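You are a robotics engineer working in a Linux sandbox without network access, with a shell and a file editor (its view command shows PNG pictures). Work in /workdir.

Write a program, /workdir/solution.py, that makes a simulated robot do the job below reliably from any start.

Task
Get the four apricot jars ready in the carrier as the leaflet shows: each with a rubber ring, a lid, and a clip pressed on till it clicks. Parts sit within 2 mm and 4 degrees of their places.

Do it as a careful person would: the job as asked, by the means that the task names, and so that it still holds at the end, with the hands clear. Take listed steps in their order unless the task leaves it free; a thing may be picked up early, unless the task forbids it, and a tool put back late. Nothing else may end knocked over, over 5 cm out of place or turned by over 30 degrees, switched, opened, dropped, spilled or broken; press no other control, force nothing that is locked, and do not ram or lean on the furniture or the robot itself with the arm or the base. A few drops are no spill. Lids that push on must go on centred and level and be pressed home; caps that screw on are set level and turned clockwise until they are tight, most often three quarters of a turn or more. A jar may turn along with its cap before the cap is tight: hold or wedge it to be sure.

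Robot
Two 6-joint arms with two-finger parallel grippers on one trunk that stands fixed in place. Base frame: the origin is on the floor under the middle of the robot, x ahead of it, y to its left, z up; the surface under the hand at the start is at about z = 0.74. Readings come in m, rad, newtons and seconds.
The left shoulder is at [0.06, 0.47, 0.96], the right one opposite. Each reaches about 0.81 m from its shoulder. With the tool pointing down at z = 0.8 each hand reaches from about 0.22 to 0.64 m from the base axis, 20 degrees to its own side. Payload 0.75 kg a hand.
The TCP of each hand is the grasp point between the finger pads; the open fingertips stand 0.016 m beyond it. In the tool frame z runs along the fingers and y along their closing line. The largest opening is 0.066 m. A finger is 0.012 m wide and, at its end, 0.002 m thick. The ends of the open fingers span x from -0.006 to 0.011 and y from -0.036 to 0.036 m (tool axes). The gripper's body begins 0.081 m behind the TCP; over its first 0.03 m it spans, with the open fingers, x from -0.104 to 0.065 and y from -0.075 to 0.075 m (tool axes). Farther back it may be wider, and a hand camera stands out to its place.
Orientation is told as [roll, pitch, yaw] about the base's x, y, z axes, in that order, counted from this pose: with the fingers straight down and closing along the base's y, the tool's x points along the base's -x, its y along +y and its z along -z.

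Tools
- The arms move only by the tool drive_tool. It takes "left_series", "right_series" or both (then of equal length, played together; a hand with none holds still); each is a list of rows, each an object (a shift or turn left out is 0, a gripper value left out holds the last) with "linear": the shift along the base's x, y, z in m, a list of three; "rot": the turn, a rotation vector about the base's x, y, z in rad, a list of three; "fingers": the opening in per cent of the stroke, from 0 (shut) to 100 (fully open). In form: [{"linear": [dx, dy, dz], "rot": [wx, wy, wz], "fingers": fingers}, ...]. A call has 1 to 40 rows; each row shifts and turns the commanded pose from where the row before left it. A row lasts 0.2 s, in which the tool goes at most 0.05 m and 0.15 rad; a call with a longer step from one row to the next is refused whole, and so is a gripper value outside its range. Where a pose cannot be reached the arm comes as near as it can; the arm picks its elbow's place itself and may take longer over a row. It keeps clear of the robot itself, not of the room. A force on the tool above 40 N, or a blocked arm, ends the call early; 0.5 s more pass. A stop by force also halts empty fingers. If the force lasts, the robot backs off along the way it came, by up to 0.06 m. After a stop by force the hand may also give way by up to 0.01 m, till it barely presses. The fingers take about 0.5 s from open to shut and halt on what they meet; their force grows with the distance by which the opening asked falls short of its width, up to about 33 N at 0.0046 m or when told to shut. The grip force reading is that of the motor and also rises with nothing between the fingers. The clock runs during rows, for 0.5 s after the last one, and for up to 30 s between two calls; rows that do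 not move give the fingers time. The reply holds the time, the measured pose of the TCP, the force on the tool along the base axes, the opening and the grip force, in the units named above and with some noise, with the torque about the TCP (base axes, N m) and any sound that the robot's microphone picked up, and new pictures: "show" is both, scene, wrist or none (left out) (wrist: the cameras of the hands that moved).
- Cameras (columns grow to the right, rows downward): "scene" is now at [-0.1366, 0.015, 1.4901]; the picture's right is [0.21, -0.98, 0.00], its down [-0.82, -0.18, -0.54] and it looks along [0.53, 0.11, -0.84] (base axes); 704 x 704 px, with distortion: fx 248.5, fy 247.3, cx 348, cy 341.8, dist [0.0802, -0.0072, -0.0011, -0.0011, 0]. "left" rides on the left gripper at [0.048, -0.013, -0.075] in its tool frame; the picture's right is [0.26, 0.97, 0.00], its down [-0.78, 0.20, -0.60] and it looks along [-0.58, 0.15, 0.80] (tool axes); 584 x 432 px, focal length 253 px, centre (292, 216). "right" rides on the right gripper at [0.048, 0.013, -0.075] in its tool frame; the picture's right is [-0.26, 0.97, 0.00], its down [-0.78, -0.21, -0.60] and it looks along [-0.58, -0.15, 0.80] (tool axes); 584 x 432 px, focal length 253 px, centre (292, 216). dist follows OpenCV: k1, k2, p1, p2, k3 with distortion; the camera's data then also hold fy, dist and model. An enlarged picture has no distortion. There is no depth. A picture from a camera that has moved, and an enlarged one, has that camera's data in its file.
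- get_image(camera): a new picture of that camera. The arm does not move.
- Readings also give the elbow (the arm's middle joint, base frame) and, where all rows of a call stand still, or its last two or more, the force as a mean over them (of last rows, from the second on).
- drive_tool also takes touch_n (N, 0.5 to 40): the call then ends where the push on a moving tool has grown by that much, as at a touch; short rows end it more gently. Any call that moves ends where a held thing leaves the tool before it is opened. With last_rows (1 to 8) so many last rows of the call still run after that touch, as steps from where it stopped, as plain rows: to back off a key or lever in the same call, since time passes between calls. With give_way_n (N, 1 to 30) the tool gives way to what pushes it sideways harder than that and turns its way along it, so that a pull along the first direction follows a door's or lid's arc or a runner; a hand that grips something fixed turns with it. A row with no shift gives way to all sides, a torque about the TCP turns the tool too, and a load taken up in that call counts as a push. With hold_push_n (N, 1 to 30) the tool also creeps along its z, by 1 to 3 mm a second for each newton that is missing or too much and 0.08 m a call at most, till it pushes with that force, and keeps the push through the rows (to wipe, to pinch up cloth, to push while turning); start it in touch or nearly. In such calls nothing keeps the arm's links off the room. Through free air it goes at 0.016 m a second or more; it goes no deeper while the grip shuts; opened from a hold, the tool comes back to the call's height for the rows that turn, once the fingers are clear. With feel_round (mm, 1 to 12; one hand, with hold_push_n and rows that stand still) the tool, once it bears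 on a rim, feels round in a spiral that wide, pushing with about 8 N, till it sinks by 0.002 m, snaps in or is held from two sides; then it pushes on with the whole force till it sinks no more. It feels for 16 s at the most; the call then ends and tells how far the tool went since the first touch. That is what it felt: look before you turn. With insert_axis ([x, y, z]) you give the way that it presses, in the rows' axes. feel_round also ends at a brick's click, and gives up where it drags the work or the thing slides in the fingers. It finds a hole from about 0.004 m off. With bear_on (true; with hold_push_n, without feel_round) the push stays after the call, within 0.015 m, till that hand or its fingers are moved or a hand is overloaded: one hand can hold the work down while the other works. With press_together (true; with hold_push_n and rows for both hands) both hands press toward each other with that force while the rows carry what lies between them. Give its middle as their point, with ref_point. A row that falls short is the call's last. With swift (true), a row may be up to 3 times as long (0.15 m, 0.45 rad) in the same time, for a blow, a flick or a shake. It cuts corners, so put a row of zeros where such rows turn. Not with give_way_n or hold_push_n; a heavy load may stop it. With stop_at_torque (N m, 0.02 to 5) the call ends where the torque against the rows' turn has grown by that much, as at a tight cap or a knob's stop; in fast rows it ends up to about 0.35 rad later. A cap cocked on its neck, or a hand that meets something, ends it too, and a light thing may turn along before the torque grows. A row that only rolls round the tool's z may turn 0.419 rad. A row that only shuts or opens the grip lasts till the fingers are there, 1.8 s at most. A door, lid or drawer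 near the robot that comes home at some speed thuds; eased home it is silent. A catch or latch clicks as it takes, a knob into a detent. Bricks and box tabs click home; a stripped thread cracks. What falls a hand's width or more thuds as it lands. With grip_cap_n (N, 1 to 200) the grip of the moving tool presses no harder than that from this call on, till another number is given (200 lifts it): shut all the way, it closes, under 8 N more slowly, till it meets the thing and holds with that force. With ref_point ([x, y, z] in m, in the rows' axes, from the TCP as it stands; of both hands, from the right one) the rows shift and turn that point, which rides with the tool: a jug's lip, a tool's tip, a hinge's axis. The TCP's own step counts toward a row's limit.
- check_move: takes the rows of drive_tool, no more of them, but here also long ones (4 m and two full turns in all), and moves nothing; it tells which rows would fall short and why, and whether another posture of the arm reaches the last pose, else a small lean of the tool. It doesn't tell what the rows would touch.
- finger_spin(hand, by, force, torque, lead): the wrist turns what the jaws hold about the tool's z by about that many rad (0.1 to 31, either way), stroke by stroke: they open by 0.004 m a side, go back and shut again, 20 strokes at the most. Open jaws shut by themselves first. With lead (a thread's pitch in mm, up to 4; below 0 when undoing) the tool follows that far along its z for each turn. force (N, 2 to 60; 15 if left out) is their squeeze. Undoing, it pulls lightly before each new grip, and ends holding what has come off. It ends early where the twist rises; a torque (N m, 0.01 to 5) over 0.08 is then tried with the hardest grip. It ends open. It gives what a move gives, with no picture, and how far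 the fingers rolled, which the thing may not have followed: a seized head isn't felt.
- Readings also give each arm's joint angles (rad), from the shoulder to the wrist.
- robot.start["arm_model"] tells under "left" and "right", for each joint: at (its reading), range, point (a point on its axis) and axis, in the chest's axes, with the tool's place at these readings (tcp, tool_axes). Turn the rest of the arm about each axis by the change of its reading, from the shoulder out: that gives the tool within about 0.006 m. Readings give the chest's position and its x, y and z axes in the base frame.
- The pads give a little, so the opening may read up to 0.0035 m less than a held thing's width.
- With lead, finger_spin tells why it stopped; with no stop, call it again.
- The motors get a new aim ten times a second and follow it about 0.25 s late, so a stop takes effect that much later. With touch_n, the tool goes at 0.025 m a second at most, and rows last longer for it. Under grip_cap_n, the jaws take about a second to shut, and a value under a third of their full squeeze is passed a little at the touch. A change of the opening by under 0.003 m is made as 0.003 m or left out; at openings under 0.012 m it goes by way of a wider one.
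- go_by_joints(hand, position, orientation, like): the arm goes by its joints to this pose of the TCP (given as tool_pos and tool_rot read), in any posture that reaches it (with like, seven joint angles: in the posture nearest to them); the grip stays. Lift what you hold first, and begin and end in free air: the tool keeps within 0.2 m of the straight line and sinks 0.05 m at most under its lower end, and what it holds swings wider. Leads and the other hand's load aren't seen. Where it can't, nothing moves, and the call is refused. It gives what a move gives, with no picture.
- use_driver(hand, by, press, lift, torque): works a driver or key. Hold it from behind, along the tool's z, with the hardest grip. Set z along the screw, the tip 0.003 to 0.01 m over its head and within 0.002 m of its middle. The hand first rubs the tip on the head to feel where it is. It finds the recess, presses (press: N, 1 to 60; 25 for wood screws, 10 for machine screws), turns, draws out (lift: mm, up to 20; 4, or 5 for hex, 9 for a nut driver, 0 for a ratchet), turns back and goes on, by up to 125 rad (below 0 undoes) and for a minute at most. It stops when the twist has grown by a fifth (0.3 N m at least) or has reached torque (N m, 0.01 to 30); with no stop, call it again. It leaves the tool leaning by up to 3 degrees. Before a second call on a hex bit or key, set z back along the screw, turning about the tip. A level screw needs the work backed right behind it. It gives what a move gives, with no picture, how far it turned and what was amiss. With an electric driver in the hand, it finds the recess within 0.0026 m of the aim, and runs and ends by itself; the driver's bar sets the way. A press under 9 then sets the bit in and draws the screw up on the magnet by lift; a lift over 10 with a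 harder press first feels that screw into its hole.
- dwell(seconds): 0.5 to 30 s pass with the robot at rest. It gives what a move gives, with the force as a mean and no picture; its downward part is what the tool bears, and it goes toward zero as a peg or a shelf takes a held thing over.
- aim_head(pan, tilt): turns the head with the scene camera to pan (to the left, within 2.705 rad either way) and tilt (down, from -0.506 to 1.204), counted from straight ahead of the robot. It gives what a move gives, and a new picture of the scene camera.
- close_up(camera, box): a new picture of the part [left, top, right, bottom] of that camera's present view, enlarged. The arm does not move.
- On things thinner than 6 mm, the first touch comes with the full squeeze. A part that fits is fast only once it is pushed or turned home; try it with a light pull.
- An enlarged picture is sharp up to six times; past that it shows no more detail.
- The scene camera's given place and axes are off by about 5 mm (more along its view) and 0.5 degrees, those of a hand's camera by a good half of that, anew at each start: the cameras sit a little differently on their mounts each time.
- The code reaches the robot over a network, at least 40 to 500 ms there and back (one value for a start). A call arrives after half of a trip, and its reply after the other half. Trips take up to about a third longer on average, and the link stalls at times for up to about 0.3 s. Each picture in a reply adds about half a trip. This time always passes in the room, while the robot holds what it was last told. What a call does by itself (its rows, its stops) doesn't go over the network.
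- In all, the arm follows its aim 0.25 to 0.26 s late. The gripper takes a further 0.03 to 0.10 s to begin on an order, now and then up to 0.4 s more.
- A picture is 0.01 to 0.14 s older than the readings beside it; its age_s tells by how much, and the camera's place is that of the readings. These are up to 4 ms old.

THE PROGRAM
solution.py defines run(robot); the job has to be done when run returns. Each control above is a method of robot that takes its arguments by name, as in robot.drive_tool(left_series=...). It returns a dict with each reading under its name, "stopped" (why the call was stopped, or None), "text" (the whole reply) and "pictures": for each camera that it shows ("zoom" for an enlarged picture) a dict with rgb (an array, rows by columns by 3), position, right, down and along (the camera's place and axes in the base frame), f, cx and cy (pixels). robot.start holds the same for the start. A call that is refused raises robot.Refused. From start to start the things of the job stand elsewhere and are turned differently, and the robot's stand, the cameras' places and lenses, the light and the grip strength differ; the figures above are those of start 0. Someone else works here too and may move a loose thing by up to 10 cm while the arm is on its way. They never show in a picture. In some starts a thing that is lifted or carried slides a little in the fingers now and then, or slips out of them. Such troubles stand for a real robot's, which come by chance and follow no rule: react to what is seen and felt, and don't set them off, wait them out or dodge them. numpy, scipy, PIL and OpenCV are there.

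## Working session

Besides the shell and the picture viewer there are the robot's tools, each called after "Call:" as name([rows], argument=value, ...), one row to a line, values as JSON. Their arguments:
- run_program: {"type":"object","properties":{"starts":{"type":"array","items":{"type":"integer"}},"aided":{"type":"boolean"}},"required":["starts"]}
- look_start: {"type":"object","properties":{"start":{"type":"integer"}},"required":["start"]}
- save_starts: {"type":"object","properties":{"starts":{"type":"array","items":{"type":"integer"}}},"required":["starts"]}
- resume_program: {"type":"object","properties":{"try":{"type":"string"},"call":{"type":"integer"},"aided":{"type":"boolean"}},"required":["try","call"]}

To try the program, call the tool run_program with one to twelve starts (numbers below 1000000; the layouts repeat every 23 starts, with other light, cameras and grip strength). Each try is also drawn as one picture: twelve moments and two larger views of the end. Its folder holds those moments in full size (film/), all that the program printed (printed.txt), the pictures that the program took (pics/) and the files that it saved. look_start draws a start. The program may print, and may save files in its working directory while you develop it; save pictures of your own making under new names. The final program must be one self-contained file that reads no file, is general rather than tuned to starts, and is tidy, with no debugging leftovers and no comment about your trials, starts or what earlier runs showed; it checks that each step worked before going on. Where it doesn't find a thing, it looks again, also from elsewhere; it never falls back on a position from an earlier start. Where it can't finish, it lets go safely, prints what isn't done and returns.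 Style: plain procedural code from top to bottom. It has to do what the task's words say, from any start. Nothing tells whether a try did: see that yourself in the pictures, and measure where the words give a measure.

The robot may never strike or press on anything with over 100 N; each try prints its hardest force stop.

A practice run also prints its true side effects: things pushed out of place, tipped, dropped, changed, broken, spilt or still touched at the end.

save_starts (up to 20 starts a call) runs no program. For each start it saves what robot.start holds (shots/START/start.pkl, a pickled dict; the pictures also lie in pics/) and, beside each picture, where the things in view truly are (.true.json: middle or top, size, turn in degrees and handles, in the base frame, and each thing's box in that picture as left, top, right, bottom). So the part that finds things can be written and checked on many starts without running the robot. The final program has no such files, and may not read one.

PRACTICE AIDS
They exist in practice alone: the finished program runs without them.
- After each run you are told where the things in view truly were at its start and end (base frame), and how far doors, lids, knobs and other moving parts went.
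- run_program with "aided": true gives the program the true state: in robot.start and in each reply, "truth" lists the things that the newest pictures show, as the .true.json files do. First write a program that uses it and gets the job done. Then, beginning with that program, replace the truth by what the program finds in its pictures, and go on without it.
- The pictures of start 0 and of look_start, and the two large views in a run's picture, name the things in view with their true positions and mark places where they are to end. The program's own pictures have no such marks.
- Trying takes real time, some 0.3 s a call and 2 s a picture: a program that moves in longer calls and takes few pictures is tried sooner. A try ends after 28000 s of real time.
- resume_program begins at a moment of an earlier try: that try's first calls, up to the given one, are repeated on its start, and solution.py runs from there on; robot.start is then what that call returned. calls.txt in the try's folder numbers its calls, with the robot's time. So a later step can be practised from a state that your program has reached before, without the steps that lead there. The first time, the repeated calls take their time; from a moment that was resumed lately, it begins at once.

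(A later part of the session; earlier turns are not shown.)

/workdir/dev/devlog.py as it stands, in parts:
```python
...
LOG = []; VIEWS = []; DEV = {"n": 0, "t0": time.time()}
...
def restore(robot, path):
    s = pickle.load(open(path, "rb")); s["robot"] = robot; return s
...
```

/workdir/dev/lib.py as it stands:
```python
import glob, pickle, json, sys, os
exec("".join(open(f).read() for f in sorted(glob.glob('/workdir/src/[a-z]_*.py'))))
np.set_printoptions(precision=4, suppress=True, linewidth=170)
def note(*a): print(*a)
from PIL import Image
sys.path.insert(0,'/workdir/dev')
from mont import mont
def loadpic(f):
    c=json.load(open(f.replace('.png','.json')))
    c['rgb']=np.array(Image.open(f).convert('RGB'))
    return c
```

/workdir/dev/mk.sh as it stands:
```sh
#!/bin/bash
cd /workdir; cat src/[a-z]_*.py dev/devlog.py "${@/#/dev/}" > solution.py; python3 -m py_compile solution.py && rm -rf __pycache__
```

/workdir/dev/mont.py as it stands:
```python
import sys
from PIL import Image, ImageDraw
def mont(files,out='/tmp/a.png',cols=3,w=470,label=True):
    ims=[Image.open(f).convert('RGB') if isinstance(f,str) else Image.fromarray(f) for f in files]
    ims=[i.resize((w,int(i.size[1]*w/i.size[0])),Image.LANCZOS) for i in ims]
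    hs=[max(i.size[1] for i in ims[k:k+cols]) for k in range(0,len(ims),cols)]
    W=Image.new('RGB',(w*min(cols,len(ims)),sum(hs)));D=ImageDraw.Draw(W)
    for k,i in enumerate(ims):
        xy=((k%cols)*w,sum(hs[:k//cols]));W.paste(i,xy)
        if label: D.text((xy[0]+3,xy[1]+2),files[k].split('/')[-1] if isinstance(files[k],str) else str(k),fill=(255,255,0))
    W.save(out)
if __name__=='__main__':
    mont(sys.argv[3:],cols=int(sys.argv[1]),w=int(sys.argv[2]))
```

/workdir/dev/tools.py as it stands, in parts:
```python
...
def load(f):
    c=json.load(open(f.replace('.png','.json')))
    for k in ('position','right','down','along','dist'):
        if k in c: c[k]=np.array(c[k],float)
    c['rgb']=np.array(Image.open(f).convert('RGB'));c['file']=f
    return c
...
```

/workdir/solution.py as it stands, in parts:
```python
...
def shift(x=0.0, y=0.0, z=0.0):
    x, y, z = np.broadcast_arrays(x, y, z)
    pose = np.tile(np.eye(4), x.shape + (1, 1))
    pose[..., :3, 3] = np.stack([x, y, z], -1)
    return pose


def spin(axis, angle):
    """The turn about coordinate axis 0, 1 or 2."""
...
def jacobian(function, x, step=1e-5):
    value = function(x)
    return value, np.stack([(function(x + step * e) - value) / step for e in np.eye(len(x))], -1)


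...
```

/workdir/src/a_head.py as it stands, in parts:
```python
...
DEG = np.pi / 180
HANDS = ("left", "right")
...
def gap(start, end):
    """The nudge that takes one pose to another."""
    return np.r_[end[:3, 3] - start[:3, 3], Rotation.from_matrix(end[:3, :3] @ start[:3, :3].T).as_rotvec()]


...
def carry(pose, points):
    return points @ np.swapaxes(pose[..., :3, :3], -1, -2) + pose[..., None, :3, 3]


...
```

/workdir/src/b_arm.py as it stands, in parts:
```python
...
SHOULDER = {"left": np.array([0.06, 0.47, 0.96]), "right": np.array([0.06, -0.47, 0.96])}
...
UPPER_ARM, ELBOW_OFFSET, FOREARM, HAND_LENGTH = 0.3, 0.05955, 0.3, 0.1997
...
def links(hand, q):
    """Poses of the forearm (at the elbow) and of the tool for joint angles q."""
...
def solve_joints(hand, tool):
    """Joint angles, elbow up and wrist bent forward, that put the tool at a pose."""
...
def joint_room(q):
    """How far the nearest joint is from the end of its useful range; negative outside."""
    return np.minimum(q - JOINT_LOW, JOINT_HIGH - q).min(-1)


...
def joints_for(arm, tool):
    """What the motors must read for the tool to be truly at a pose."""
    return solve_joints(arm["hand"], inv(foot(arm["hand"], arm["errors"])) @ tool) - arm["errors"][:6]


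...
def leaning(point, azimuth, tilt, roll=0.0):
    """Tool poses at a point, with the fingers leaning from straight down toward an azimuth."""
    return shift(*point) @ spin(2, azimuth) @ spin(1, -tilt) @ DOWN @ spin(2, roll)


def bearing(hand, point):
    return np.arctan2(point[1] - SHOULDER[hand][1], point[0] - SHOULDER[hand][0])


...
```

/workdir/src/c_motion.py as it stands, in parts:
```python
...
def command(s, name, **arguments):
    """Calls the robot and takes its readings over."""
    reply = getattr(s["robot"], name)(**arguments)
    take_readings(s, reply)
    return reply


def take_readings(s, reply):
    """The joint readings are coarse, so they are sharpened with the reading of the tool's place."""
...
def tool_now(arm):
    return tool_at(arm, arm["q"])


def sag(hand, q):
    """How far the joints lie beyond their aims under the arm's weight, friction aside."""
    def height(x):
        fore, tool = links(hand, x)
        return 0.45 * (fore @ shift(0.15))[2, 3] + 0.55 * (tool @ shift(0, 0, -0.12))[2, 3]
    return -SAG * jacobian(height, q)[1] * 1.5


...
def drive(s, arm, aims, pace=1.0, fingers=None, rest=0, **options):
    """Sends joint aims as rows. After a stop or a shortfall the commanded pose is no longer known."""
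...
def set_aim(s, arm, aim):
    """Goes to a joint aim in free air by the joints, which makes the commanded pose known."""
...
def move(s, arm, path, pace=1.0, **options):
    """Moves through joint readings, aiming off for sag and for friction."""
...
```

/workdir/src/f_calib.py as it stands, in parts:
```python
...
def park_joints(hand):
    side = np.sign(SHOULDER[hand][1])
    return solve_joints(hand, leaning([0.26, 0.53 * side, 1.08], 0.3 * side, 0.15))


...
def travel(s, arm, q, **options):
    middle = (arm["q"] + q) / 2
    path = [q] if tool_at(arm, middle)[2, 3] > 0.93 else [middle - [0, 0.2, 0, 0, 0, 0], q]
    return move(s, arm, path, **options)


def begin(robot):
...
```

Call:
resume_program(try="011_start0", call=67, aided=true)

```text
start 0: the program ran to its end; ended at 196 s after 57 calls; force stops 0; side effects: none; picture: runs/015_start0/film.png
truly, at the start (base frame, m): jar carrier middle [0.54, 0.025, 0.764], turned -90.0 degrees; apricot jar middle [0.615, 0.225, 0.798], turned -90.0 degrees; rubber ring middle [0.645, -0.14, 0.761], turned -90.0 degrees; tin lid middle [0.694, -0.31, 0.752], turned 29.0 degrees; apricot jar middle [0.622, 0.484, 0.768], turned -4.0 degrees; rubber ring middle [0.645, -0.215, 0.761], turned -90.0 degrees; tin lid middle [0.573, -0.305, 0.754], turned -90.0 degrees; apricot jar middle [0.525, 0.225, 0.798], turned -90.0 degrees; rubber ring middle [0.573, -0.14, 0.761], turned -90.0 degrees; tin lid middle [0.497, -0.305, 0.754], turned -90.0 degrees; apricot jar middle [0.521, 0.347, 0.798], turned -167.0 degrees; rubber ring middle [0.573, -0.215, 0.761], turned -90.0 degrees; tin lid middle [0.497, -0.225, 0.754], turned -90.0 degrees; spring clip middle [0.42, 0.176, 0.753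], turned -91.0 degrees; spring clip middle [0.455, 0.26, 0.767], turned -90.0 degrees; spring clip middle [0.439, 0.385, 0.755], turned -113.0 degrees
truly, at the end (base frame, m): jar carrier middle [0.54, 0.025, 0.764], turned -90.0 degrees; apricot jar middle [0.615, 0.225, 0.798], turned -90.0 degrees; rubber ring middle [0.645, -0.14, 0.761], turned -90.0 degrees; tin lid middle [0.694, -0.31, 0.752], turned 29.0 degrees; apricot jar middle [0.622, 0.484, 0.768], turned -4.0 degrees; rubber ring middle [0.645, -0.215, 0.761], turned -90.0 degrees; tin lid middle [0.573, -0.305, 0.754], turned -90.0 degrees; apricot jar middle [0.525, 0.225, 0.798], turned -90.0 degrees; rubber ring middle [0.573, -0.14, 0.761], turned -90.0 degrees; tin lid middle [0.497, -0.305, 0.754], turned -90.0 degrees; apricot jar middle [0.521, 0.347, 0.798], turned -167.0 degrees; rubber ring middle [0.573, -0.215, 0.761], turned -90.0 degrees; tin lid middle [0.497, -0.225, 0.754], turned -90.0 degrees; spring clip middle [0.42, 0.176, 0.753], turned -91.0 degrees; spring clip middle [0.455, 0.26, 0.767], turned -90.0 degrees; spring clip middle [0.439, 0.385, 0.755], turned -113.0 degrees
8  62.1  -2.1 -29.6   7. ] span 595.73 [9.6, -0.2, 1.8]
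y 0.4 [ -3.  -23.9  62.2   2.  -28.8   3. ] span 595.72 [9.2, 0.3, 2.5]
y 0.6 [ -3.3 -24.8  63.4   1.9 -29.2  10. ] span 595.66 [9.4, 0.9, 1.4]
y 0.8 [ -2.7 -25.5  66.8  -1.9 -32.6  10. ] span 595.47 [8.1, 0.3, 1.4]
y 1.0 [ -2.7 -25.8  66.6  -1.9 -32.6   5. ] span 595.48 [8.8, 0.7, 2.0]
y 1.2 [ -1.8 -26.2  66.5  -2.9 -32.5  14. ] span 595.48 [8.4, -0.2, 0.9]
y 1.4 [ -1.4 -26.7  70.2   0.2 -36.5   7. ] span 595.28 [14.2, -0.3, 4.7]
y 1.6 [ -1.4 -27.2  70.5  -1.8 -36.4   9. ] span 595.26 [8.4, 0.1, 1.8]
y 1.8 [ -1.6 -27.6  70.5  -1.9 -36.3  10. ] span 595.26 [8.4, -0.5, 1.2]
y 2.0 [ -0.3 -27.8  73.2  -2.1 -39.5   9. ] span 595.11 [14.5, 0.8, 3.9]
y 2.2 [ -0.5 -28.6  73.8  -3.1 -39.5  12. ] span 595.07 [9.2, -0.3, 2.0]
y 2.4 [ -0.1 -28.9  73.8  -5.  -39.3  14. ] span 595.07 [8.2, 0.4, 2.5]
y 2.6 [ -0.  -29.   73.5  -2.  -39.6  10. ] span 595.09 [9.4, 0.1, 1.2]
y 2.8 [  1.5 -30.5  79.4  -5.1 -40.9  14. ] span 594.76 [-0.1, -1.0, -3.4]
y 3.0 [  1.1 -30.8  65.3  -3.2 -30.8  10. ] span 595.55 [-6.6, -0.3, -3.6]
y 3.2 [  1.4 -30.7  75.6  -3.2 -41.7  16. ] span 594.97 [14.5, 0.5, 4.8]
y 3.4 [  2.1 -31.   72.1  -2.  -37.9  14. ] span 595.17 [13.5, -0.9, 3.8]
y 3.6 [  2.1 -32.5  67.5  -3.  -30.7  12. ] span 595.43 [1.8, 0.3, -0.3]
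y 3.8 [  2.5 -32.9  67.4  -4.8 -31.6  19. ] span 595.44 [-3.7, -0.2, -1.7]
y 4.0 [  3.6 -33.2  66.8  -2.8 -29.2  12. ] span 595.47 [-3.8, -0.1, -1.3]
y 4.2 [  3.4 -32.6  56.7  -2.9 -27.6  14. ] span 596.02 [10.4, 0.1, 4.2]
y 4.4 [  3.5 -32.9  71.   -4.9 -38.   16. ] span 595.23 [11.8, 0.0, 3.4]
back [  3.6 -32.2  74.   -2.8 -39.5  10. ] span 595.06 [13.9, 0.5, 5.1]
back [  4.  -32.6  73.4  -4.7 -39.9  14. ] span 595.10 [9.7, 1.0, 2.2]
back [  4.1 -32.8  64.6  -6.7 -34.6  16. ] span 595.59 [4.8, 0.2, 0.9]
back [  3.7 -32.9  64.6  -4.8 -36.6  14. ] span 595.59 [11.4, -1.0, 5.0]
back [  4.1 -33.6  63.8  -6.7 -25.6  16. ] span 595.64 [-6.5, -0.9, -4.8]
back [  3.9 -25.8  61.9  -6.7 -32.2  21. ] span 595.74 [14.4, -0.9, 4.7]
back [  3.8 -25.9  61.8  -2.8 -32.3  12. ] span 595.74 [12.3, -0.4, 3.7]
back [  4.4 -27.2  59.5  -5.2 -29.5  14. ] span 595.87 [11.8, -0.5, 3.8]
back [  4.6 -27.5  62.1  -5.1 -28.6  19. ] span 595.73 [3.2, 1.0, -0.9]
back [  4.8 -27.9  52.6  -5.1 -25.   14. ] span 596.25 [4.8, -0.1, 1.8]
back [  4.6 -27.2  65.9  -7.1 -35.3  17. ] span 595.52 [5.2, -0.3, 0.0]
back [  5.  -28.9  66.7  -9.  -29.4  17. ] span 595.47 [-4.2, -0.7, -2.8]
calls 57 pictures 0 real 46 s cpu 0 s
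```

```bash
cd /workdir; head -28 runs/015_start0/printed.txt
```

```text
[0.7201 0.47   1.0797]
arrive [ -4.4  -0.4 -22.1   2.2  14.4   0. ] span 599.84 [-2.2, -0.4, -0.5]
x 0.2 [-4.9  1.1 -2.3  0.  -2.8  5. ] span 598.97 [8.4, -0.1, 3.0]
x 0.4 [ -4.6   1.9  14.5   0.1 -13.5   7. ] span 598.18 [13.6, -0.8, 5.0]
x 0.6 [ -4.7  -1.5 -11.6   3.1   9.5   3. ] span 599.39 [-11.5, -0.2, -4.9]
x 0.8 [-4.3  0.2  5.5  1.6 -3.7  7. ] span 598.61 [-2.4, -0.5, -1.9]
x 1.0 [-4.   0.6  4.7  2.7 -0.5  3. ] span 598.65 [-4.4, -0.1, -2.8]
x 1.2 [ -3.8   0.3  23.8  -0.2 -15.4   3. ] span 597.73 [0.9, -0.2, -2.6]
x 1.4 [-3.7  0.1 14.9 -2.2 -8.2 10. ] span 598.17 [-2.1, 0.6, -3.2]
x 1.6 [ -3.8  -1.2  26.8  -0.2 -13.1   5. ] span 597.58 [-2.2, 0.1, -2.9]
x 1.8 [ -3.9  -3.6  28.8  -2.2 -14.8   9. ] span 597.48 [-1.3, 0.7, -3.4]
x 2.0 [-3.7 -4.2 18.4 -0.2 -5.9  5. ] span 597.99 [1.6, 0.1, -1.5]
x 2.2 [ -3.6  -3.6  23.1  -0.2 -15.8  10. ] span 597.77 [13.5, 0.1, 4.0]
x 2.4 [ -3.7  -4.8  37.5  -2.2 -22.8   9. ] span 597.04 [7.1, -0.4, -0.6]
x 2.6 [-3.8 -5.3 23.9  1.8 -9.9  9. ] span 597.73 [13.6, -0.8, 3.6]
x 2.8 [ -3.6  -5.8  31.7  -0.2 -11.5   7. ] span 597.34 [-0.8, 0.7, -3.6]
x 3.0 [ -3.2 -13.1  37.7  -2.1 -15.3   9. ] span 597.03 [-5.0, -0.8, -4.0]
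x 3.2 [ -3.6 -12.6  48.   -3.2 -22.2  10. ] span 596.49 [-2.1, 0.1, -3.1]
x 3.4 [ -3.1 -19.6  51.6   2.  -24.1   3. ] span 596.30 [-4.5, -0.2, -4.1]
x 3.6 [ -3.4 -19.4  49.8  -0.1 -25.    3. ] span 596.40 [9.6, -0.4, 3.5]
x 3.8 [ -3.3 -19.6  61.8   1.9 -34.5   7. ] span 595.74 [16.9, 0.1, 3.9]
x 4.0 [ -3.4 -20.6  63.2   1.9 -34.6   7. ] span 595.67 [10.2, -0.2, 1.2]
x 4.2 [ -3.  -22.9  63.6  -0.  -28.9   5. ] span 595.64 [-3.8, 0.2, -4.5]
x 4.4 [ -2.9 -22.8  62.   -2.  -28.5   7. ] span 595.73 [9.3, -0.9, 1.3]
y 0.2 [ -3.2 -22.8  62.1  -2.1 -29.6   7. ] span 595.73 [9.6, -0.2, 1.8]
y 0.4 [ -3.  -23.9  62.2   2.  -28.8   3. ] span 595.72 [9.2, 0.3, 2.5]
y 0.6 [ -3.3 -24.8  63.4   1.9 -29.2  10. ] span 595.66 [9.4, 0.9, 1.4]
y 0.8 [ -2.7 -25.5  66.8  -1.9 -32.6  10. ] span 595.47 [8.1, 0.3, 1.4]
```

```bash
cd /workdir; cat > dev/x2.py <<'EOF'
def experiment(robot):
    s = restore(robot, "/workdir/runs/011_start0/state_67.pkl")
    take_readings(s, robot.start)
    arm = s["left"]
    q0 = np.array([0, 0.75, 0.5, 0.0, 1.2, 0.0]); T0 = links("left", q0)[1]; print(T0[:3, 3])
    move(s, arm, [q0], fingers=0.066, rest=5)
    def show(tag):
        q = arm["q"]; w = carry(links("left", q)[1], np.array([[0, 0, -HAND_LENGTH]]))[0] - SHOULDER["left"]
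        print(tag, np.round((q - q0) * 1000, 1), np.round((q - arm["aim"]) * 1000, 1), "span %.2f" % (np.linalg.norm(w) * 1000), LOG[-1]["left_wrist_force"], LOG[-1]["time_s"])
    show("arrive")
    base = q0 - sag("left", q0)
    wave = np.r_[np.arange(0, 30, 3), np.arange(30, -30, -3), np.arange(-30, 1, 3)] * 1e-3
    for w in wave:
        set_aim(s, arm, base + w); show("W %.0f" % (w * 1000))
    print(LOG[-1]["text"])
EOF
bash dev/mk.sh x2.py
```

```text
(no output)
```

Call:
resume_program(try="011_start0", call=67, aided=true)

```text
start 0: the program ran to its end; ended at 159 s after 42 calls; force stops 0; side effects: none; picture: runs/016_start0/film.png
truly, at the start (base frame, m): jar carrier middle [0.54, 0.025, 0.764], turned -90.0 degrees; apricot jar middle [0.615, 0.225, 0.798], turned -90.0 degrees; rubber ring middle [0.645, -0.14, 0.761], turned -90.0 degrees; tin lid middle [0.694, -0.31, 0.752], turned 29.0 degrees; apricot jar middle [0.622, 0.484, 0.768], turned -4.0 degrees; rubber ring middle [0.645, -0.215, 0.761], turned -90.0 degrees; tin lid middle [0.573, -0.305, 0.754], turned -90.0 degrees; apricot jar middle [0.525, 0.225, 0.798], turned -90.0 degrees; rubber ring middle [0.573, -0.14, 0.761], turned -90.0 degrees; tin lid middle [0.497, -0.305, 0.754], turned -90.0 degrees; apricot jar middle [0.521, 0.347, 0.798], turned -167.0 degrees; rubber ring middle [0.573, -0.215, 0.761], turned -90.0 degrees; tin lid middle [0.497, -0.225, 0.754], turned -90.0 degrees; spring clip middle [0.42, 0.176, 0.753], turned -91.0 degrees; spring clip middle [0.455, 0.26, 0.767], turned -90.0 degrees; spring clip middle [0.439, 0.385, 0.755], turned -113.0 degrees
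truly, at the end (base frame, m): jar carrier middle [0.54, 0.025, 0.764], turned -90.0 degrees; apricot jar middle [0.615, 0.225, 0.798], turned -90.0 degrees; rubber ring middle [0.645, -0.14, 0.761], turned -90.0 degrees; tin lid middle [0.694, -0.31, 0.752], turned 29.0 degrees; apricot jar middle [0.622, 0.484, 0.768], turned -4.0 degrees; rubber ring middle [0.645, -0.215, 0.761], turned -90.0 degrees; tin lid middle [0.573, -0.305, 0.754], turned -90.0 degrees; apricot jar middle [0.525, 0.225, 0.798], turned -90.0 degrees; rubber ring middle [0.573, -0.14, 0.761], turned -90.0 degrees; tin lid middle [0.497, -0.305, 0.754], turned -90.0 degrees; apricot jar middle [0.521, 0.347, 0.798], turned -167.0 degrees; rubber ring middle [0.573, -0.215, 0.761], turned -90.0 degrees; tin lid middle [0.497, -0.225, 0.754], turned -90.0 degrees; spring clip middle [0.42, 0.176, 0.753], turned -91.0 degrees; spring clip middle [0.455, 0.26, 0.767], turned -90.0 degrees; spring clip middle [0.439, 0.385, 0.755], turned -113.0 degrees
-6.0, -0.4, -3.6] 147.4
W -18 [-15.5 -14.3 -31.  -15.9  -8.4 -14. ] [ 2.5 37.2 -5.5  2.1 10.4  4. ] span 600.22 [10.6, -0.1, 3.5] 148.2
W -21 [-18.7 -15.  -25.3 -16.9 -17.4 -21. ] [ 2.3 39.5  3.2  4.1  4.5  0. ] span 599.98 [15.4, -0.1, 5.0] 149.0
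W -24 [-20.9 -17.  -25.2 -26.  -15.3 -21. ] [ 3.1 40.5  6.2 -2.   9.6  3. ] span 599.98 [-0.9, 0.8, -3.9] 149.8
W -27 [-26.9 -18.5 -45.9 -21.3 -10.2 -26. ] [  0.1  42.1 -11.4   5.7  17.6   1. ] span 600.81 [-2.9, 0.6, -4.5] 150.6
W -30 [-27.4 -22.7 -32.6 -25.8 -24.4 -30. ] [ 2.6 40.8  4.9  4.2  6.5  0. ] span 600.28 [1.3, -0.4, -2.3] 151.4
W -27 [-27.8 -23.2 -32.8 -26.  -22.3 -30. ] [-0.8 37.4  1.7  1.   5.6 -3. ] span 600.29 [6.7, -0.4, 0.5] 152.1
W -24 [-27.8 -24.2 -27.6 -24.  -18.8 -26. ] [-3.8 33.4  3.8  0.   6.1 -2. ] span 600.08 [8.3, 0.2, 1.8] 152.9
W -21 [-23.  -25.2 -12.9 -24.  -25.3 -17. ] [-2.  29.3 15.6 -3.  -3.5  4. ] span 599.44 [3.7, 0.3, -1.2] 153.7
W -18 [-22.9 -25.8 -11.  -14.  -24.2 -17. ] [-4.9 25.8 14.4  4.  -5.4  1. ] span 599.36 [5.6, 0.4, 1.8] 154.5
W -15 [-17.8 -25.7  -5.9 -14.2 -15.  -17. ] [-2.8 22.8 16.5  0.8  0.8 -2. ] span 599.13 [-5.9, 0.0, -4.7] 155.3
W -12 [-14.8 -25.4  -4.3 -14.2 -18.8 -10. ] [-2.8 20.1 15.2 -2.2 -5.9  2. ] span 599.06 [10.1, -0.3, 4.8] 156.1
W -9 [-10.6 -25.6  -4.   -5.2 -11.2 -10. ] [-1.6 16.9 12.5  3.8 -1.4 -1. ] span 599.05 [-2.1, 0.4, -1.1] 156.9
W -6 [ -6.6 -24.1  12.9  -8.9 -18.1  -7. ] [ -0.6  15.5  26.4  -2.9 -11.3  -1. ] span 598.26 [11.5, -0.1, 4.8] 157.7
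W -3 [ -6.2 -24.    8.   -6.8 -13.   -2. ] [-3.2 12.5 18.4 -3.8 -9.2  1. ] span 598.50 [8.0, -0.8, 4.4] 158.4
W 0 [ -4.2 -20.1  -3.    1.7   6.1  -2. ] [-4.2 13.4  4.4  1.7  6.9 -2. ] span 599.00 [-12.8, 0.3, -5.6] 159.3
time_s: 159.3
left_tool_pos: [0.7168, 0.4675, 1.0934]
left_tool_rot: [0.0, -0.708, -0.002]
left_wrist_force: [-12.8, 0.3, -5.6]
left_ft_torque: [-0.07, -0.15, -0.04]
left_opening: 0.0659
left_finger_force: 0.1
left_joint angles: [0.003, 0.73, 0.0, 0.497, -0.002, 1.206, 0.002]
left_elbow: [0.3041, 0.4688, 1.1442]
right_tool_pos: [0.2576, -0.5304, 1.082]
right_tool_rot: [-0.004, -0.159, -0.307]
right_wrist_force: [1.8, 0.1, 0.3]
right_ft_torque: [0.02, -0.04, 0.01]
right_opening: 0.0659
right_finger_force: 0.0
right_joint angles: [-0.291, -0.607, 0.0, 2.047, -0.005, 1.545, 0.014]
right_elbow: [-0.057, -0.435, 1.2401]
chest position: [-0.0, -0.0001, 0.96]
chest axes: [[1.0, 0.0, 0.0], [0.0, 1.0, 0.0], [0.0, 0.0, 1.0]]
head pan, tilt: [-0.023, 0.829]
calls 42 pictures 0 real 25 s cpu 0 s
```

```bash
cd /workdir; head -34 runs/016_start0/printed.txt
```

```text
[0.7201 0.47   1.0797]
arrive [ -4.2   4.9 -15.    1.7   2.5  -2. ] [-1.2 24.4 -2.5  2.3  7.3 -5. ] span 599.54 [9.2, -0.4, 3.3] 126.9
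W 0 [ -1.5   3.5 -12.8  -1.9  11.5   2. ] [-1.5 37.  -5.4 -1.9 12.4  2. ] span 599.44 [4.7, -0.1, -0.3] 127.7
W 3 [-0.   4.2  2.9  7.   5.7  2. ] [-3.  34.7  7.4  4.   3.6 -1. ] span 598.73 [-0.8, 0.2, -2.2] 128.5
W 6 [ 3.1  2.2 -7.8  3.  20.2  9. ] [-2.9 29.7 -6.3 -3.  15.   3. ] span 599.22 [-5.9, -0.4, -3.5] 129.3
W 9 [ 5.2  3.9 10.4 10.1  9.2 10. ] [-3.8 28.5  8.8  1.1  1.1  1. ] span 598.38 [12.9, -0.4, 4.5] 130.1
W 12 [ 8.6  0.4  1.4  9.9 25.2 10. ] [-3.4 21.9 -3.2 -2.1 14.  -2. ] span 598.80 [-10.4, -0.1, -3.6] 130.9
W 15 [13.2  3.2 23.3 10.4  9.6 17. ] [-1.8 21.7 15.8 -4.6 -4.5  2. ] span 597.76 [13.0, -0.7, 4.1] 131.7
W 18 [13.7  2.2 24.  18.9 14.8 16. ] [-4.3 17.7 13.4  0.9 -2.3 -2. ] span 597.72 [-0.9, 0.3, 0.7] 132.5
W 21 [19.6  2.2 19.9 19.2 26.8 23. ] [-1.4 14.7  6.4 -1.8  6.6  2. ] span 597.92 [-11.7, 0.2, -5.3] 133.2
W 24 [20.1  2.7 23.6 27.7 28.  23. ] [-3.9 12.2  7.   3.7  4.8 -1. ] span 597.74 [-8.4, 0.6, -2.4] 134.1
W 27 [26.2  4.2 39.  24.1 19.9 28. ] [-0.8 10.7 19.5 -2.9 -6.3  1. ] span 596.96 [7.8, 0.6, 3.6] 134.8
W 30 [28.6  3.9 43.2 26.2 23.4 33. ] [-1.4  7.4 20.7 -3.8 -5.8  3. ] span 596.74 [-11.6, 0.1, -4.7] 135.6
W 27 [28.4  4.6 32.6 28.1 22.4 33. ] [ 1.4 11.2 13.1  1.1 -3.8  6. ] span 597.29 [4.2, -0.1, 2.4] 136.4
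W 24 [28.1  3.5 21.4 23.  31.6 30. ] [ 4.1 13.1  4.9 -1.   8.4  6. ] span 597.85 [-13.2, -0.9, -4.8] 137.2
W 21 [22.1  7.6 17.4 24.3 23.2 23. ] [ 1.1 20.1  3.9  3.3  3.   2. ] span 598.04 [8.0, 1.0, 4.1] 138.0
W 18 [21.1  7.3 17.9 21.  21.7 17. ] [ 3.1 22.9  7.3  3.   4.5 -1. ] span 598.02 [4.1, -0.5, 1.4] 138.8
W 15 [16.2  7.3 16.9 21.1 17.6 16. ] [ 1.2 25.9  9.3  6.1  3.5  1. ] span 598.07 [0.7, 0.1, -0.8] 139.5
W 12 [14.5  6.   7.6 17.2 22.4 12. ] [ 2.5 27.5  3.   5.2 11.3  0. ] span 598.52 [-6.9, -0.1, -4.0] 140.3
W 9 [12.5  6.7 13.   7.1  4.2 12. ] [ 3.5 31.2 11.5 -1.9 -4.   3. ] span 598.26 [15.1, 0.5, 4.0] 141.1
W 6 [ 8.4  4.4 -9.9  4.8 22.8 10. ] [ 2.4 31.9 -8.5 -1.2 17.7  4. ] span 599.31 [-6.0, 0.4, -3.0] 141.9
W 3 [ 3.   4.7 -2.8  7.  14.8  3. ] [ 0.  35.2  1.6  4.  12.6  0. ] span 599.00 [-4.2, 0.8, -4.1] 142.7
W 0 [ 2.4  3.4 -4.2  2.1 13.1  2. ] [ 2.4 37.   3.3  2.1 14.   2. ] span 599.06 [-2.3, 0.3, -3.7] 143.5
W -3 [  0.5   4.2 -11.3  -8.9   5.6   2. ] [ 3.5 40.7 -0.8 -5.9  9.4  5. ] span 599.37 [14.1, 0.1, 4.3] 144.2
W -6 [ -3.5   2.  -29.1  -7.2  14.8  -3. ] [  2.5  41.5 -15.7  -1.2  21.7   3. ] span 600.14 [-4.1, 0.6, -3.4] 145.0
W -9 [ -8.9  -2.4 -12.8  -3.   -1.1  -9. ] [ 0.1 40.1  3.7  6.   8.8  0. ] span 599.44 [-1.3, 0.9, -3.3] 145.8
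W -12 [-10.  -12.6  -2.9  -7.  -15.2 -14. ] [ 2.  32.9 16.5  5.  -2.3 -2. ] span 599.00 [11.7, 0.6, 2.0] 146.6
W -15 [-10.7 -15.5 -24.1 -16.2  -2.7 -14. ] [ 4.3 33.  -1.6 -1.2 13.1  1. ] span 599.93 [-6.0, -0.4, -3.6] 147.4
W -18 [-15.5 -14.3 -31.  -15.9  -8.4 -14. ] [ 2.5 37.2 -5.5  2.1 10.4  4. ] span 600.22 [10.6, -0.1, 3.5] 148.2
W -21 [-18.7 -15.  -25.3 -16.9 -17.4 -21. ] [ 2.3 39.5  3.2  4.1  4.5  0. ] span 599.98 [15.4, -0.1, 5.0] 149.0
W -24 [-20.9 -17.  -25.2 -26.  -15.3 -21. ] [ 3.1 40.5  6.2 -2.   9.6  3. ] span 599.98 [-0.9, 0.8, -3.9] 149.8
W -27 [-26.9 -18.5 -45.9 -21.3 -10.2 -26. ] [  0.1  42.1 -11.4   5.7  17.6   1. ] span 600.81 [-2.9, 0.6, -4.5] 150.6
W -30 [-27.4 -22.7 -32.6 -25.8 -24.4 -30. ] [ 2.6 40.8  4.9  4.2  6.5  0. ] span 600.28 [1.3, -0.4, -2.3] 151.4
W -27 [-27.8 -23.2 -32.8 -26.  -22.3 -30. ] [-0.8 37.4  1.7  1.   5.6 -3. ] span 600.29 [6.7, -0.4, 0.5] 152.1
```

```bash
cd /workdir; cat > dev/x2.py <<'EOF'
def experiment(robot):
    s = begin(robot)
    rng = np.random.default_rng(1); out = []
    for hand in HANDS:
        arm = s[hand]; side = np.sign(SHOULDER[hand][1]); Q = []
        while len(Q) < 22:
            p = np.array([rng.uniform(0.28, 0.6), side * rng.uniform(0, 0.55), rng.uniform(0.92, 1.0)])
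            q = solve_joints(hand, leaning(p, bearing(hand, p) + rng.uniform(-1, 1), rng.uniform(0, 1.0), rng.uniform(-3, 3)))
            if joint_room(q) > 0.1 and q[2] > 0.7 and abs(q[3]) < 1.6: Q.append(q)
        for q in sorted(Q, key=lambda q: q[5]):
            r = []
            for d in (1, -1):
                drive(s, arm, [q + d * np.array([.02, .04, .03, .03, .03, .03])])
                drive(s, arm, [q], pace=0.15, rest=3); r.append(arm["q"] - q)
            out.append((hand, q, *r))
        travel(s, arm, park_joints(hand))
    pickle.dump(out, open("fric.pkl", "wb"))
EOF
bash dev/mk.sh x2.py
```

```text
(no output)
```

Call:
run_program(starts=[0,19], aided=true)

```text
start 0: the program ran to its end; ended at 370 s after 182 calls; force stops 0; side effects: none; picture: runs/017_start0/film.png
truly, at the start (base frame, m): jar carrier middle [0.54, 0.025, 0.764], turned -90.0 degrees; apricot jar middle [0.615, 0.225, 0.798], turned -90.0 degrees; rubber ring middle [0.645, -0.14, 0.761], turned -90.0 degrees; tin lid middle [0.694, -0.31, 0.752], turned 29.0 degrees; apricot jar middle [0.622, 0.484, 0.768], turned -4.0 degrees; rubber ring middle [0.645, -0.215, 0.761], turned -90.0 degrees; tin lid middle [0.573, -0.305, 0.754], turned -90.0 degrees; apricot jar middle [0.525, 0.225, 0.798], turned -90.0 degrees; rubber ring middle [0.573, -0.14, 0.761], turned -90.0 degrees; tin lid middle [0.497, -0.305, 0.754], turned -90.0 degrees; apricot jar middle [0.521, 0.347, 0.798], turned -167.0 degrees; rubber ring middle [0.573, -0.215, 0.761], turned -90.0 degrees; tin lid middle [0.497, -0.225, 0.754], turned -90.0 degrees; spring clip middle [0.42, 0.176, 0.753], turned -91.0 degrees; spring clip middle [0.455, 0.26, 0.767], turned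 -90.0 degrees; spring clip middle [0.439, 0.385, 0.755], turned -113.0 degrees
truly, at the end (base frame, m): jar carrier middle [0.54, 0.025, 0.764], turned -90.0 degrees; apricot jar middle [0.615, 0.225, 0.798], turned -90.0 degrees; rubber ring middle [0.645, -0.14, 0.761], turned -90.0 degrees; tin lid middle [0.694, -0.31, 0.752], turned 29.0 degrees; apricot jar middle [0.622, 0.484, 0.768], turned -4.0 degrees; rubber ring middle [0.645, -0.215, 0.761], turned -90.0 degrees; tin lid middle [0.573, -0.305, 0.754], turned -90.0 degrees; apricot jar middle [0.525, 0.225, 0.798], turned -90.0 degrees; rubber ring middle [0.573, -0.14, 0.761], turned -90.0 degrees; tin lid middle [0.497, -0.305, 0.754], turned -90.0 degrees; apricot jar middle [0.521, 0.347, 0.798], turned -167.0 degrees; rubber ring middle [0.573, -0.215, 0.761], turned -90.0 degrees; tin lid middle [0.497, -0.225, 0.754], turned -90.0 degrees; spring clip middle [0.42, 0.176, 0.753], turned -91.0 degrees; spring clip middle [0.455, 0.26, 0.767], turned -90.0 degrees; spring clip middle [0.439, 0.385, 0.755], turned -113.0 degrees
calls 182 pictures 0 real 221 s cpu 1 s

start 19: the program ran to its end; ended at 422 s after 182 calls; force stops 0; side effects: none; picture: runs/017_start19/film.png
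truly, at the start (base frame, m): jar carrier middle [0.54, 0.125, 0.764], turned -90.0 degrees; apricot jar middle [0.615, 0.325, 0.798], turned -90.0 degrees; rubber ring middle [0.645, -0.04, 0.761], turned -90.0 degrees; tin lid middle [0.648, -0.195, 0.754], turned 158.0 degrees; apricot jar middle [0.599, 0.586, 0.769], turned 173.0 degrees; rubber ring middle [0.645, -0.115, 0.761], turned -90.0 degrees; tin lid middle [0.573, -0.205, 0.754], turned -90.0 degrees; apricot jar middle [0.766, 0.42, 0.768], turned 83.0 degrees; rubber ring middle [0.573, -0.04, 0.761], turned -90.0 degrees; tin lid middle [0.472, -0.268, 0.752], turned -83.0 degrees; apricot jar middle [0.512, 0.331, 0.798], turned 155.0 degrees; rubber ring middle [0.573, -0.115, 0.761], turned -90.0 degrees; tin lid middle [0.412, -0.095, 0.752], turned 27.0 degrees; spring clip middle [0.426, 0.32, 0.755], turned 74.0 degrees; spring clip middle [0.407, 0.377, 0.76], turned 17.0 degrees; spring clip middle [0.415, 0.475, 0.753], turned -157.0 degrees
truly, at the end (base frame, m): jar carrier middle [0.54, 0.125, 0.764], turned -90.0 degrees; apricot jar middle [0.615, 0.325, 0.798], turned -90.0 degrees; rubber ring middle [0.645, -0.04, 0.761], turned -90.0 degrees; tin lid middle [0.648, -0.195, 0.754], turned 158.0 degrees; apricot jar middle [0.599, 0.586, 0.769], turned 173.0 degrees; rubber ring middle [0.645, -0.115, 0.761], turned -90.0 degrees; tin lid middle [0.573, -0.205, 0.754], turned -90.0 degrees; apricot jar middle [0.766, 0.42, 0.768], turned 83.0 degrees; rubber ring middle [0.573, -0.04, 0.761], turned -90.0 degrees; tin lid middle [0.472, -0.268, 0.752], turned -83.0 degrees; apricot jar middle [0.512, 0.331, 0.798], turned 155.0 degrees; rubber ring middle [0.573, -0.115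, 0.761], turned -90.0 degrees; tin lid middle [0.412, -0.095, 0.752], turned 27.0 degrees; spring clip middle [0.426, 0.32, 0.755], turned 74.0 degrees; spring clip middle [0.407, 0.377, 0.76], turned 17.0 degrees; spring clip middle [0.415, 0.475, 0.753], turned -157.0 degrees
calls 182 pictures 0 real 243 s cpu 1 s
```

```bash
cd /workdir; ls -l --time-style=full-iso runs/017_start*/printed.txt runs/017_start*/solution.py solution.py; cat > /tmp/s4.py <<'EOF'
exec(open('/workdir/dev/lib.py').read())
def feats(h,q):
    def H(x):
        fore,tool=links(h,x)
        up=shift(*SHOULDER[h])@spin(2,x[0])@spin(1,x[1])
        t=(tool@shift(0,0,-0.12))[2,3]
        return np.array([(up@shift(0.03,0,0.2))[2,3],(fore@shift(0.15))[2,3],t,(tool@shift(-0.05,0,-0.12))[2,3]-t])
    return -jacobian(H,q)[1]
ALL=[]
for run in ('017_start0','017_start19'):
  D=pickle.load(open(f'/workdir/runs/{run}/fric.pkl','rb'))
  for h in HANDS:
    R=[d for d in D if d[0]==h]; print(run,h)
    Q=np.array([d[1] for d in R]); F=np.array([feats(h,q) for q in Q]); mid=np.array([(d[2]+d[3])/2 for d in R]); half=np.array([(d[2]-d[3])/2 for d in R])
    ALL.append((Q,F,mid,half))
    for j in range(6):
        g=0.45*F[:,1,j]+0.55*F[:,2,j]
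        A=np.c_[g,np.ones(len(g))]; c=np.linalg.lstsq(A,mid[:,j],rcond=1e-4)[0]
        c2=np.linalg.lstsq(np.c_[np.abs(g),np.ones(len(g))],half[:,j],rcond=1e-4)[0]
        print(j,'mid mean %.1f'%(mid[:,j].mean()*1000),c,'rms %.1f'%((mid[:,j]-A@c).std()*1000),' half %.1f sd %.1f'%(half[:,j].mean()*1000,half[:,j].std()*1000),c2)
Q,F,mid,half=[np.concatenate(x) for x in zip(*ALL)]
for j in range(1,6):
    for A in (np.c_[F[:,:,j],np.ones(len(Q))], F[:,2:3,j], np.c_[F[:,2:3,j],np.ones(len(Q))]):
        c=np.linalg.lstsq(A,mid[:,j],rcond=1e-4)[0]; print(j,c,'rms %.1f'%((mid[:,j]-A@c).std()*1000), 'of %.1f'%(mid[:,j].std()*1000))
EOF
python3 /tmp/s4.py
```

```text
-rw-r--r-- 1 agent agent    40 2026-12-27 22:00:35.509095650 +0000 runs/017_start0/printed.txt
-rw-r--r-- 1 agent agent 32382 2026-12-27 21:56:53.997392322 +0000 runs/017_start0/solution.py
-rw-r--r-- 1 agent agent    40 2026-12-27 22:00:57.188379336 +0000 runs/017_start19/printed.txt
-rw-r--r-- 1 agent agent 32382 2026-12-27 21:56:53.951508549 +0000 runs/017_start19/solution.py
-rw-r--r-- 1 agent agent 32382 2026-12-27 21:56:36.782615165 +0000 solution.py
017_start0 left
0 mid mean -0.9 [ 0.     -0.0009] rms 1.3  half 2.4 sd 0.8 [0.     0.0024]
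1 mid mean 16.1 [ 0.0545 -0.002 ] rms 1.1  half 11.8 sd 3.3 [0.0331 0.0008]
2 mid mean 6.3 [-0.0369  0.0149] rms 1.6  half 5.6 sd 2.4 [-0.0525  0.0178]
3 mid mean -0.0 [ 0.1893 -0.0002] rms 3.8  half 1.4 sd 2.3 [0.0705 0.0006]
4 mid mean 2.9 [0.1869 0.001 ] rms 2.3  half 2.9 sd 2.1 [0.071  0.0022]
5 mid mean 1.3 [0.     0.0013] rms 3.2  half 2.0 sd 2.5 [0.    0.002]
017_start0 right
0 mid mean 0.4 [0.     0.0004] rms 1.4  half 2.4 sd 1.2 [0.     0.0024]
1 mid mean 13.9 [ 0.0558 -0.004 ] rms 1.5  half 11.2 sd 3.3 [0.0347 0.0001]
2 mid mean 9.6 [ 0.0711 -0.0065] rms 2.4  half 6.3 sd 2.0 [-0.0953  0.0278]
3 mid mean -1.2 [ 0.0842 -0.001 ] rms 2.7  half 2.0 sd 2.5 [-0.0125  0.0021]
4 mid mean -0.1 [ 0.1039 -0.0009] rms 3.1  half 3.0 sd 2.1 [-0.0253  0.0033]
5 mid mean 0.4 [0.     0.0004] rms 3.3  half 1.4 sd 2.8 [0.     0.0014]
017_start19 left
0 mid mean -0.7 [ 0.     -0.0007] rms 2.2  half 2.4 sd 1.4 [0.     0.0024]
1 mid mean 16.4 [ 0.0495 -0.    ] rms 1.8  half 11.9 sd 3.3 [0.0266 0.003 ]
2 mid mean 7.3 [-0.1033  0.0312] rms 2.6  half 5.0 sd 2.7 [-0.0534  0.0174]
3 mid mean 0.7 [0.1718 0.0006] rms 4.6  half 2.0 sd 2.4 [0.0509 0.0014]
4 mid mean 2.0 [0.1356 0.0007] rms 2.7  half 2.0 sd 1.9 [0.0939 0.0011]
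5 mid mean 1.2 [0.     0.0012] rms 5.0  half 1.7 sd 3.2 [0.     0.0017]
017_start19 right
0 mid mean 1.2 [0.     0.0012] rms 1.8  half 2.4 sd 1.4 [0.     0.0024]
1 mid mean 14.4 [ 0.0514 -0.0021] rms 2.5  half 11.5 sd 3.6 [0.0302 0.0018]
2 mid mean 8.9 [ 0.0901 -0.0115] rms 3.5  half 5.1 sd 2.7 [0.0129 0.0022]
3 mid mean -0.0 [0.1319 0.0002] rms 2.9  half 2.1 sd 3.6 [-0.0884  0.0029]
4 mid mean 0.5 [ 0.0832 -0.0002] rms 4.2  half 3.1 sd 2.0 [0.0159 0.0029]
5 mid mean -1.0 [ 0.    -0.001] rms 4.0  half 2.3 sd 3.5 [0.     0.0023]
1 [ 0.0207  0.0029  0.0368  0.0029 -0.0014] rms 2.0 of 5.3
1 [0.0387] rms 2.4 of 5.3
1 [ 0.052  -0.0056] rms 2.0 of 5.3
2 [ 0.     -0.0621  0.0212 -0.021   0.0102] rms 3.0 of 3.1
2 [0.0264] rms 3.1 of 3.1
2 [-0.0067  0.01  ] rms 3.1 of 3.1
3 [ 0.     -0.      0.0953  0.0851  0.0004] rms 2.5 of 4.2
3 [0.0829] rms 3.7 of 4.2
3 [ 0.0829 -0.    ] rms 3.7 of 4.2
4 [ 0.     -0.      0.0321  0.0746  0.0007] rms 2.6 of 3.5
4 [0.0796] rms 3.3 of 3.5
4 [0.0756 0.0001] rms 3.3 of 3.5
5 [ 0.     -0.      0.     -0.0306  0.0004] rms 4.0 of 4.1
5 [0.] rms 4.1 of 4.1
5 [0.     0.0005] rms 4.1 of 4.1
```

```bash
cd /workdir; cat > dev/x2.py <<'EOF'
def give(hand, q):
    lever = -jacobian(lambda x: (links(hand, x)[1] @ shift(-0.04, 0, -0.11))[2, 3], q)[1]
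    return np.array([0, 0.039, 0.027, 0.09, 0.06, 0]) * lever, np.array([0.0024, 0.03 * abs(lever[1]), 0.0055, 0.002, 0.003, 0.002])

def mv(s, arm, path, V, pace=1.0, **options):
    aims, before = [], arm["q"]
    for q in path:
        sg, st = give(arm["hand"], q)
        way = np.clip((q - before) / np.array([.0005, .0005, .001, .002, .002, .004]), -1, 1)
        aims.append(q - sg + arm["trim"] + way * st * V["lead"])
        before = q
    aims += [aims[-1]] * V["hold"]
    if V["centre"] is not None:
        aims.append(aims[-1] - way * st * V["lead"] * np.array(V["centre"]))
    r = drive(s, arm, aims, pace, **options)
    arm["trim"] = arm["trim"] + V["gain"] * np.clip(path[-1] - arm["q"], -0.01, 0.01)
    return r

def experiment(robot):
    s = restore(robot, "/workdir/runs/011_start0/state_67.pkl")
    take_readings(s, robot.start)
    arm = s["left"]; arm["trim"] = np.zeros(6)
    VS = [dict(lead=1, hold=0, centre=None, gain=0.6), dict(lead=1, hold=1, centre=[0, 1, 1, 0, 0, 0], gain=0.6), dict(lead=1, hold=1, centre=[1] * 6, gain=0.6), dict(lead=0.8, hold=0, centre=None, gain=0.5)]
    res = []
    for iv, V in enumerate(VS):
      for P, tilt, daz, roll in (((-0.045, 0.045, 0.13), 25, 0, 0.3), ((0.045, 0.045, 0.13), 42, 0.2, -1), ((-0.15, 0.1, 0.1), 0, 0, 2)):
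        p = carry(s["board"], np.array([P]))[0]
        az = bearing("left", p)
        T0 = leaning(p, az + daz, tilt * DEG, roll)
        arm["trim"] *= 0
        mv(s, arm, [joints_for(arm, shift(0, 0, 0.04) @ T0)], V)
        E = []
        for dz in (0.015, 0, 0, 0, 0, 0, 0, 0, -0.003, -0.006, -0.009):
            T = shift(0, 0, dz) @ T0
            mv(s, arm, [joints_for(arm, T)], V, pace=0.3)
            g = gap(T, tool_now(arm)); R = spin(2, -az)[:3, :3]
            E.append(np.r_[R @ g[:3], R @ g[3:]] * 1000)
        command(s, "dwell", seconds=2)
        g = gap(T, tool_now(arm)); E.append(np.r_[R @ g[:3], R @ g[3:]] * 1000)
        E = np.array(E); print("V", iv, "q", np.round(arm["q"], 2), "trim", np.round(arm["trim"] * 1000, 1))
        for k in range(3): print("   ", " ".join("%5.1f" % e for e in E[:, k]))
        print("    rot", np.round(np.sqrt((E[2:, 3:] ** 2).mean(0)), 1))
EOF
bash dev/mk.sh x2.py
```

```text
(no output)
```

Call:
resume_program(try="011_start0", call=67, aided=true)

```text
start 0: the program ran to its end; ended at 353 s after 156 calls; force stops 0; side effects: none; picture: runs/018_start0/film.png
truly, at the start (base frame, m): jar carrier middle [0.54, 0.025, 0.764], turned -90.0 degrees; apricot jar middle [0.615, 0.225, 0.798], turned -90.0 degrees; rubber ring middle [0.645, -0.14, 0.761], turned -90.0 degrees; tin lid middle [0.694, -0.31, 0.752], turned 29.0 degrees; apricot jar middle [0.622, 0.484, 0.768], turned -4.0 degrees; rubber ring middle [0.645, -0.215, 0.761], turned -90.0 degrees; tin lid middle [0.573, -0.305, 0.754], turned -90.0 degrees; apricot jar middle [0.525, 0.225, 0.798], turned -90.0 degrees; rubber ring middle [0.573, -0.14, 0.761], turned -90.0 degrees; tin lid middle [0.497, -0.305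, 0.754], turned -90.0 degrees; apricot jar middle [0.521, 0.347, 0.798], turned -167.0 degrees; rubber ring middle [0.573, -0.215, 0.761], turned -90.0 degrees; tin lid middle [0.497, -0.225, 0.754], turned -90.0 degrees; spring clip middle [0.42, 0.176, 0.753], turned -91.0 degrees; spring clip middle [0.455, 0.26, 0.767], turned -90.0 degrees; spring clip middle [0.439, 0.385, 0.755], turned -113.0 degrees
truly, at the end (base frame, m): jar carrier middle [0.54, 0.025, 0.764], turned -90.0 degrees; apricot jar middle [0.615, 0.225, 0.798], turned -90.0 degrees; rubber ring middle [0.645, -0.14, 0.761], turned -90.0 degrees; tin lid middle [0.694, -0.31, 0.752], turned 29.0 degrees; apricot jar middle [0.622, 0.484, 0.768], turned -4.0 degrees; rubber ring middle [0.645, -0.215, 0.761], turned -90.0 degrees; tin lid middle [0.573, -0.305, 0.754], turned -90.0 degrees; apricot jar middle [0.525, 0.225, 0.798], turned -90.0 degrees; rubber ring middle [0.573, -0.14, 0.761], turned -90.0 degrees; tin lid middle [0.497, -0.305, 0.754], turned -90.0 degrees; apricot jar middle [0.521, 0.347, 0.798], turned -167.0 degrees; rubber ring middle [0.573, -0.215, 0.761], turned -90.0 degrees; tin lid middle [0.497, -0.225, 0.754], turned -90.0 degrees; spring clip middle [0.42, 0.176, 0.753], turned -91.0 degrees; spring clip middle [0.455, 0.26, 0.767], turned -90.0 degrees; spring clip middle [0.439, 0.385, 0.755], turned -113.0 degrees
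.4   0.5   0.4  -0.7  -0.1   0.3  -0.5
      0.4   1.0  -1.3  -0.4   1.0  -3.1   1.4  -0.5   2.2  -0.4  -0.7   0.6
    rot [2.6 5.5 3.4]
V 1 q [-0.79  0.56  1.5  -0.04  1.07  1.97] trim [-1.2  1.6 -5.5  0.2  4.9  0.4]
     -0.6   0.1  -0.6   1.2  -1.6   0.3   0.6  -0.3   0.0   1.3   0.1   0.2
      0.6  -0.2   0.7  -0.1  -0.8   0.9  -0.9   0.5   0.2   0.2  -0.0  -0.0
      1.6   0.1  -0.0   0.3   0.2  -1.1  -1.0   0.2  -0.8   0.7  -0.9  -0.6
    rot [1.8 3.6 2.3]
V 2 q [-0.73  0.64  1.32 -0.04  0.74  0.26] trim [-1.8  4.3 -3.2 -1.   2.1 -0.6]
     -0.0   0.1   1.1   0.9  -0.9  -0.1   0.4  -2.0   0.3  -0.4   1.3   1.3
      0.3   0.2  -0.3   0.4   0.4   0.3  -1.0  -0.1   0.3   0.1   0.2   0.2
      0.6   0.0   0.3   2.0  -0.0  -0.4   0.2  -0.8  -0.3  -0.1   0.5   0.7
    rot [2.  5.4 1.4]
V 2 q [-0.69  0.76  1.2   0.32  0.48 -1.54] trim [-2.3  5.8 -7.8  1.6  5.  -3.5]
     -0.4  -0.7  -0.4   0.5  -1.1   1.6  -0.3   0.1  -0.3  -0.3   0.5   0.4
      0.1  -0.3   1.1   1.0   0.6  -0.1  -0.5   0.4  -0.2  -0.4   0.0  -0.0
      0.5  -0.6  -1.7   2.8  -2.2   0.7  -0.2  -0.1   0.9   0.7   0.7   0.7
    rot [1.8 4.9 2.6]
V 2 q [-0.79  0.56  1.5  -0.04  1.07  1.97] trim [ -1.    7.9 -11.2   3.7   4.2   1. ]
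     -1.6  -0.8  -0.9  -0.4   0.7   0.4   1.0   0.1  -0.4  -1.1   0.8   0.8
      0.2  -0.5   0.3  -0.4  -0.3  -0.3   0.7  -0.2   0.1   0.2  -0.5  -0.4
      0.0  -0.3   0.2  -1.7  -0.7   0.8   0.7   0.4   0.9  -1.3   0.9   1.0
    rot [2.1 3.7 3.1]
V 3 q [-0.73  0.64  1.32 -0.04  0.74  0.26] trim [-3.1  8.5 -4.9 -2.2  5.2  1.5]
      1.1   0.5  -1.9   0.1  -0.9   1.3   0.4  -0.1  -0.2   0.9   1.1   0.4
      1.3   0.5   0.6   0.3   0.3  -0.1  -0.2   0.9  -0.4   0.3   0.3   0.2
      3.6   1.1  -2.2  -0.1  -0.1   0.7   0.3   0.0  -0.4   1.4   1.9   0.7
    rot [1.7 4.3 0.9]
V 3 q [-0.69  0.77  1.2   0.34  0.48 -1.56] trim [-2.6  8.2 -6.8 -4.2  5.1  2.6]
      0.0   0.8  -0.2  -0.0  -1.7  -0.2  -0.6   0.2   1.3   0.4   0.2  -0.3
      0.3  -0.2  -0.3   0.4   1.0  -0.2  -0.6  -0.4   0.5   0.5   0.4   0.3
      2.0   1.3  -1.3  -0.6  -1.4  -0.6  -0.9  -0.1   3.4   0.8   0.9  -0.6
    rot [2.3 4.4 2.9]
V 3 q [-0.79  0.57  1.5  -0.04  1.08  1.96] trim [-2.2  7.9 -7.9  1.7  4.1 -0.7]
     -0.1   0.2  -1.1  -1.2  -0.5  -0.1   0.1   0.1   1.1   0.6  -0.5  -0.8
     -0.1   1.0   0.1   0.5  -0.4  -0.4  -0.4  -0.3   0.3   0.3   0.2   0.2
      2.6   1.6  -0.6  -0.6  -0.2  -0.1   0.1   0.1   1.8   0.7  -1.5  -1.9
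    rot [1.4 3.4 1.6]
calls 156 pictures 0 real 137 s cpu 1 s
```

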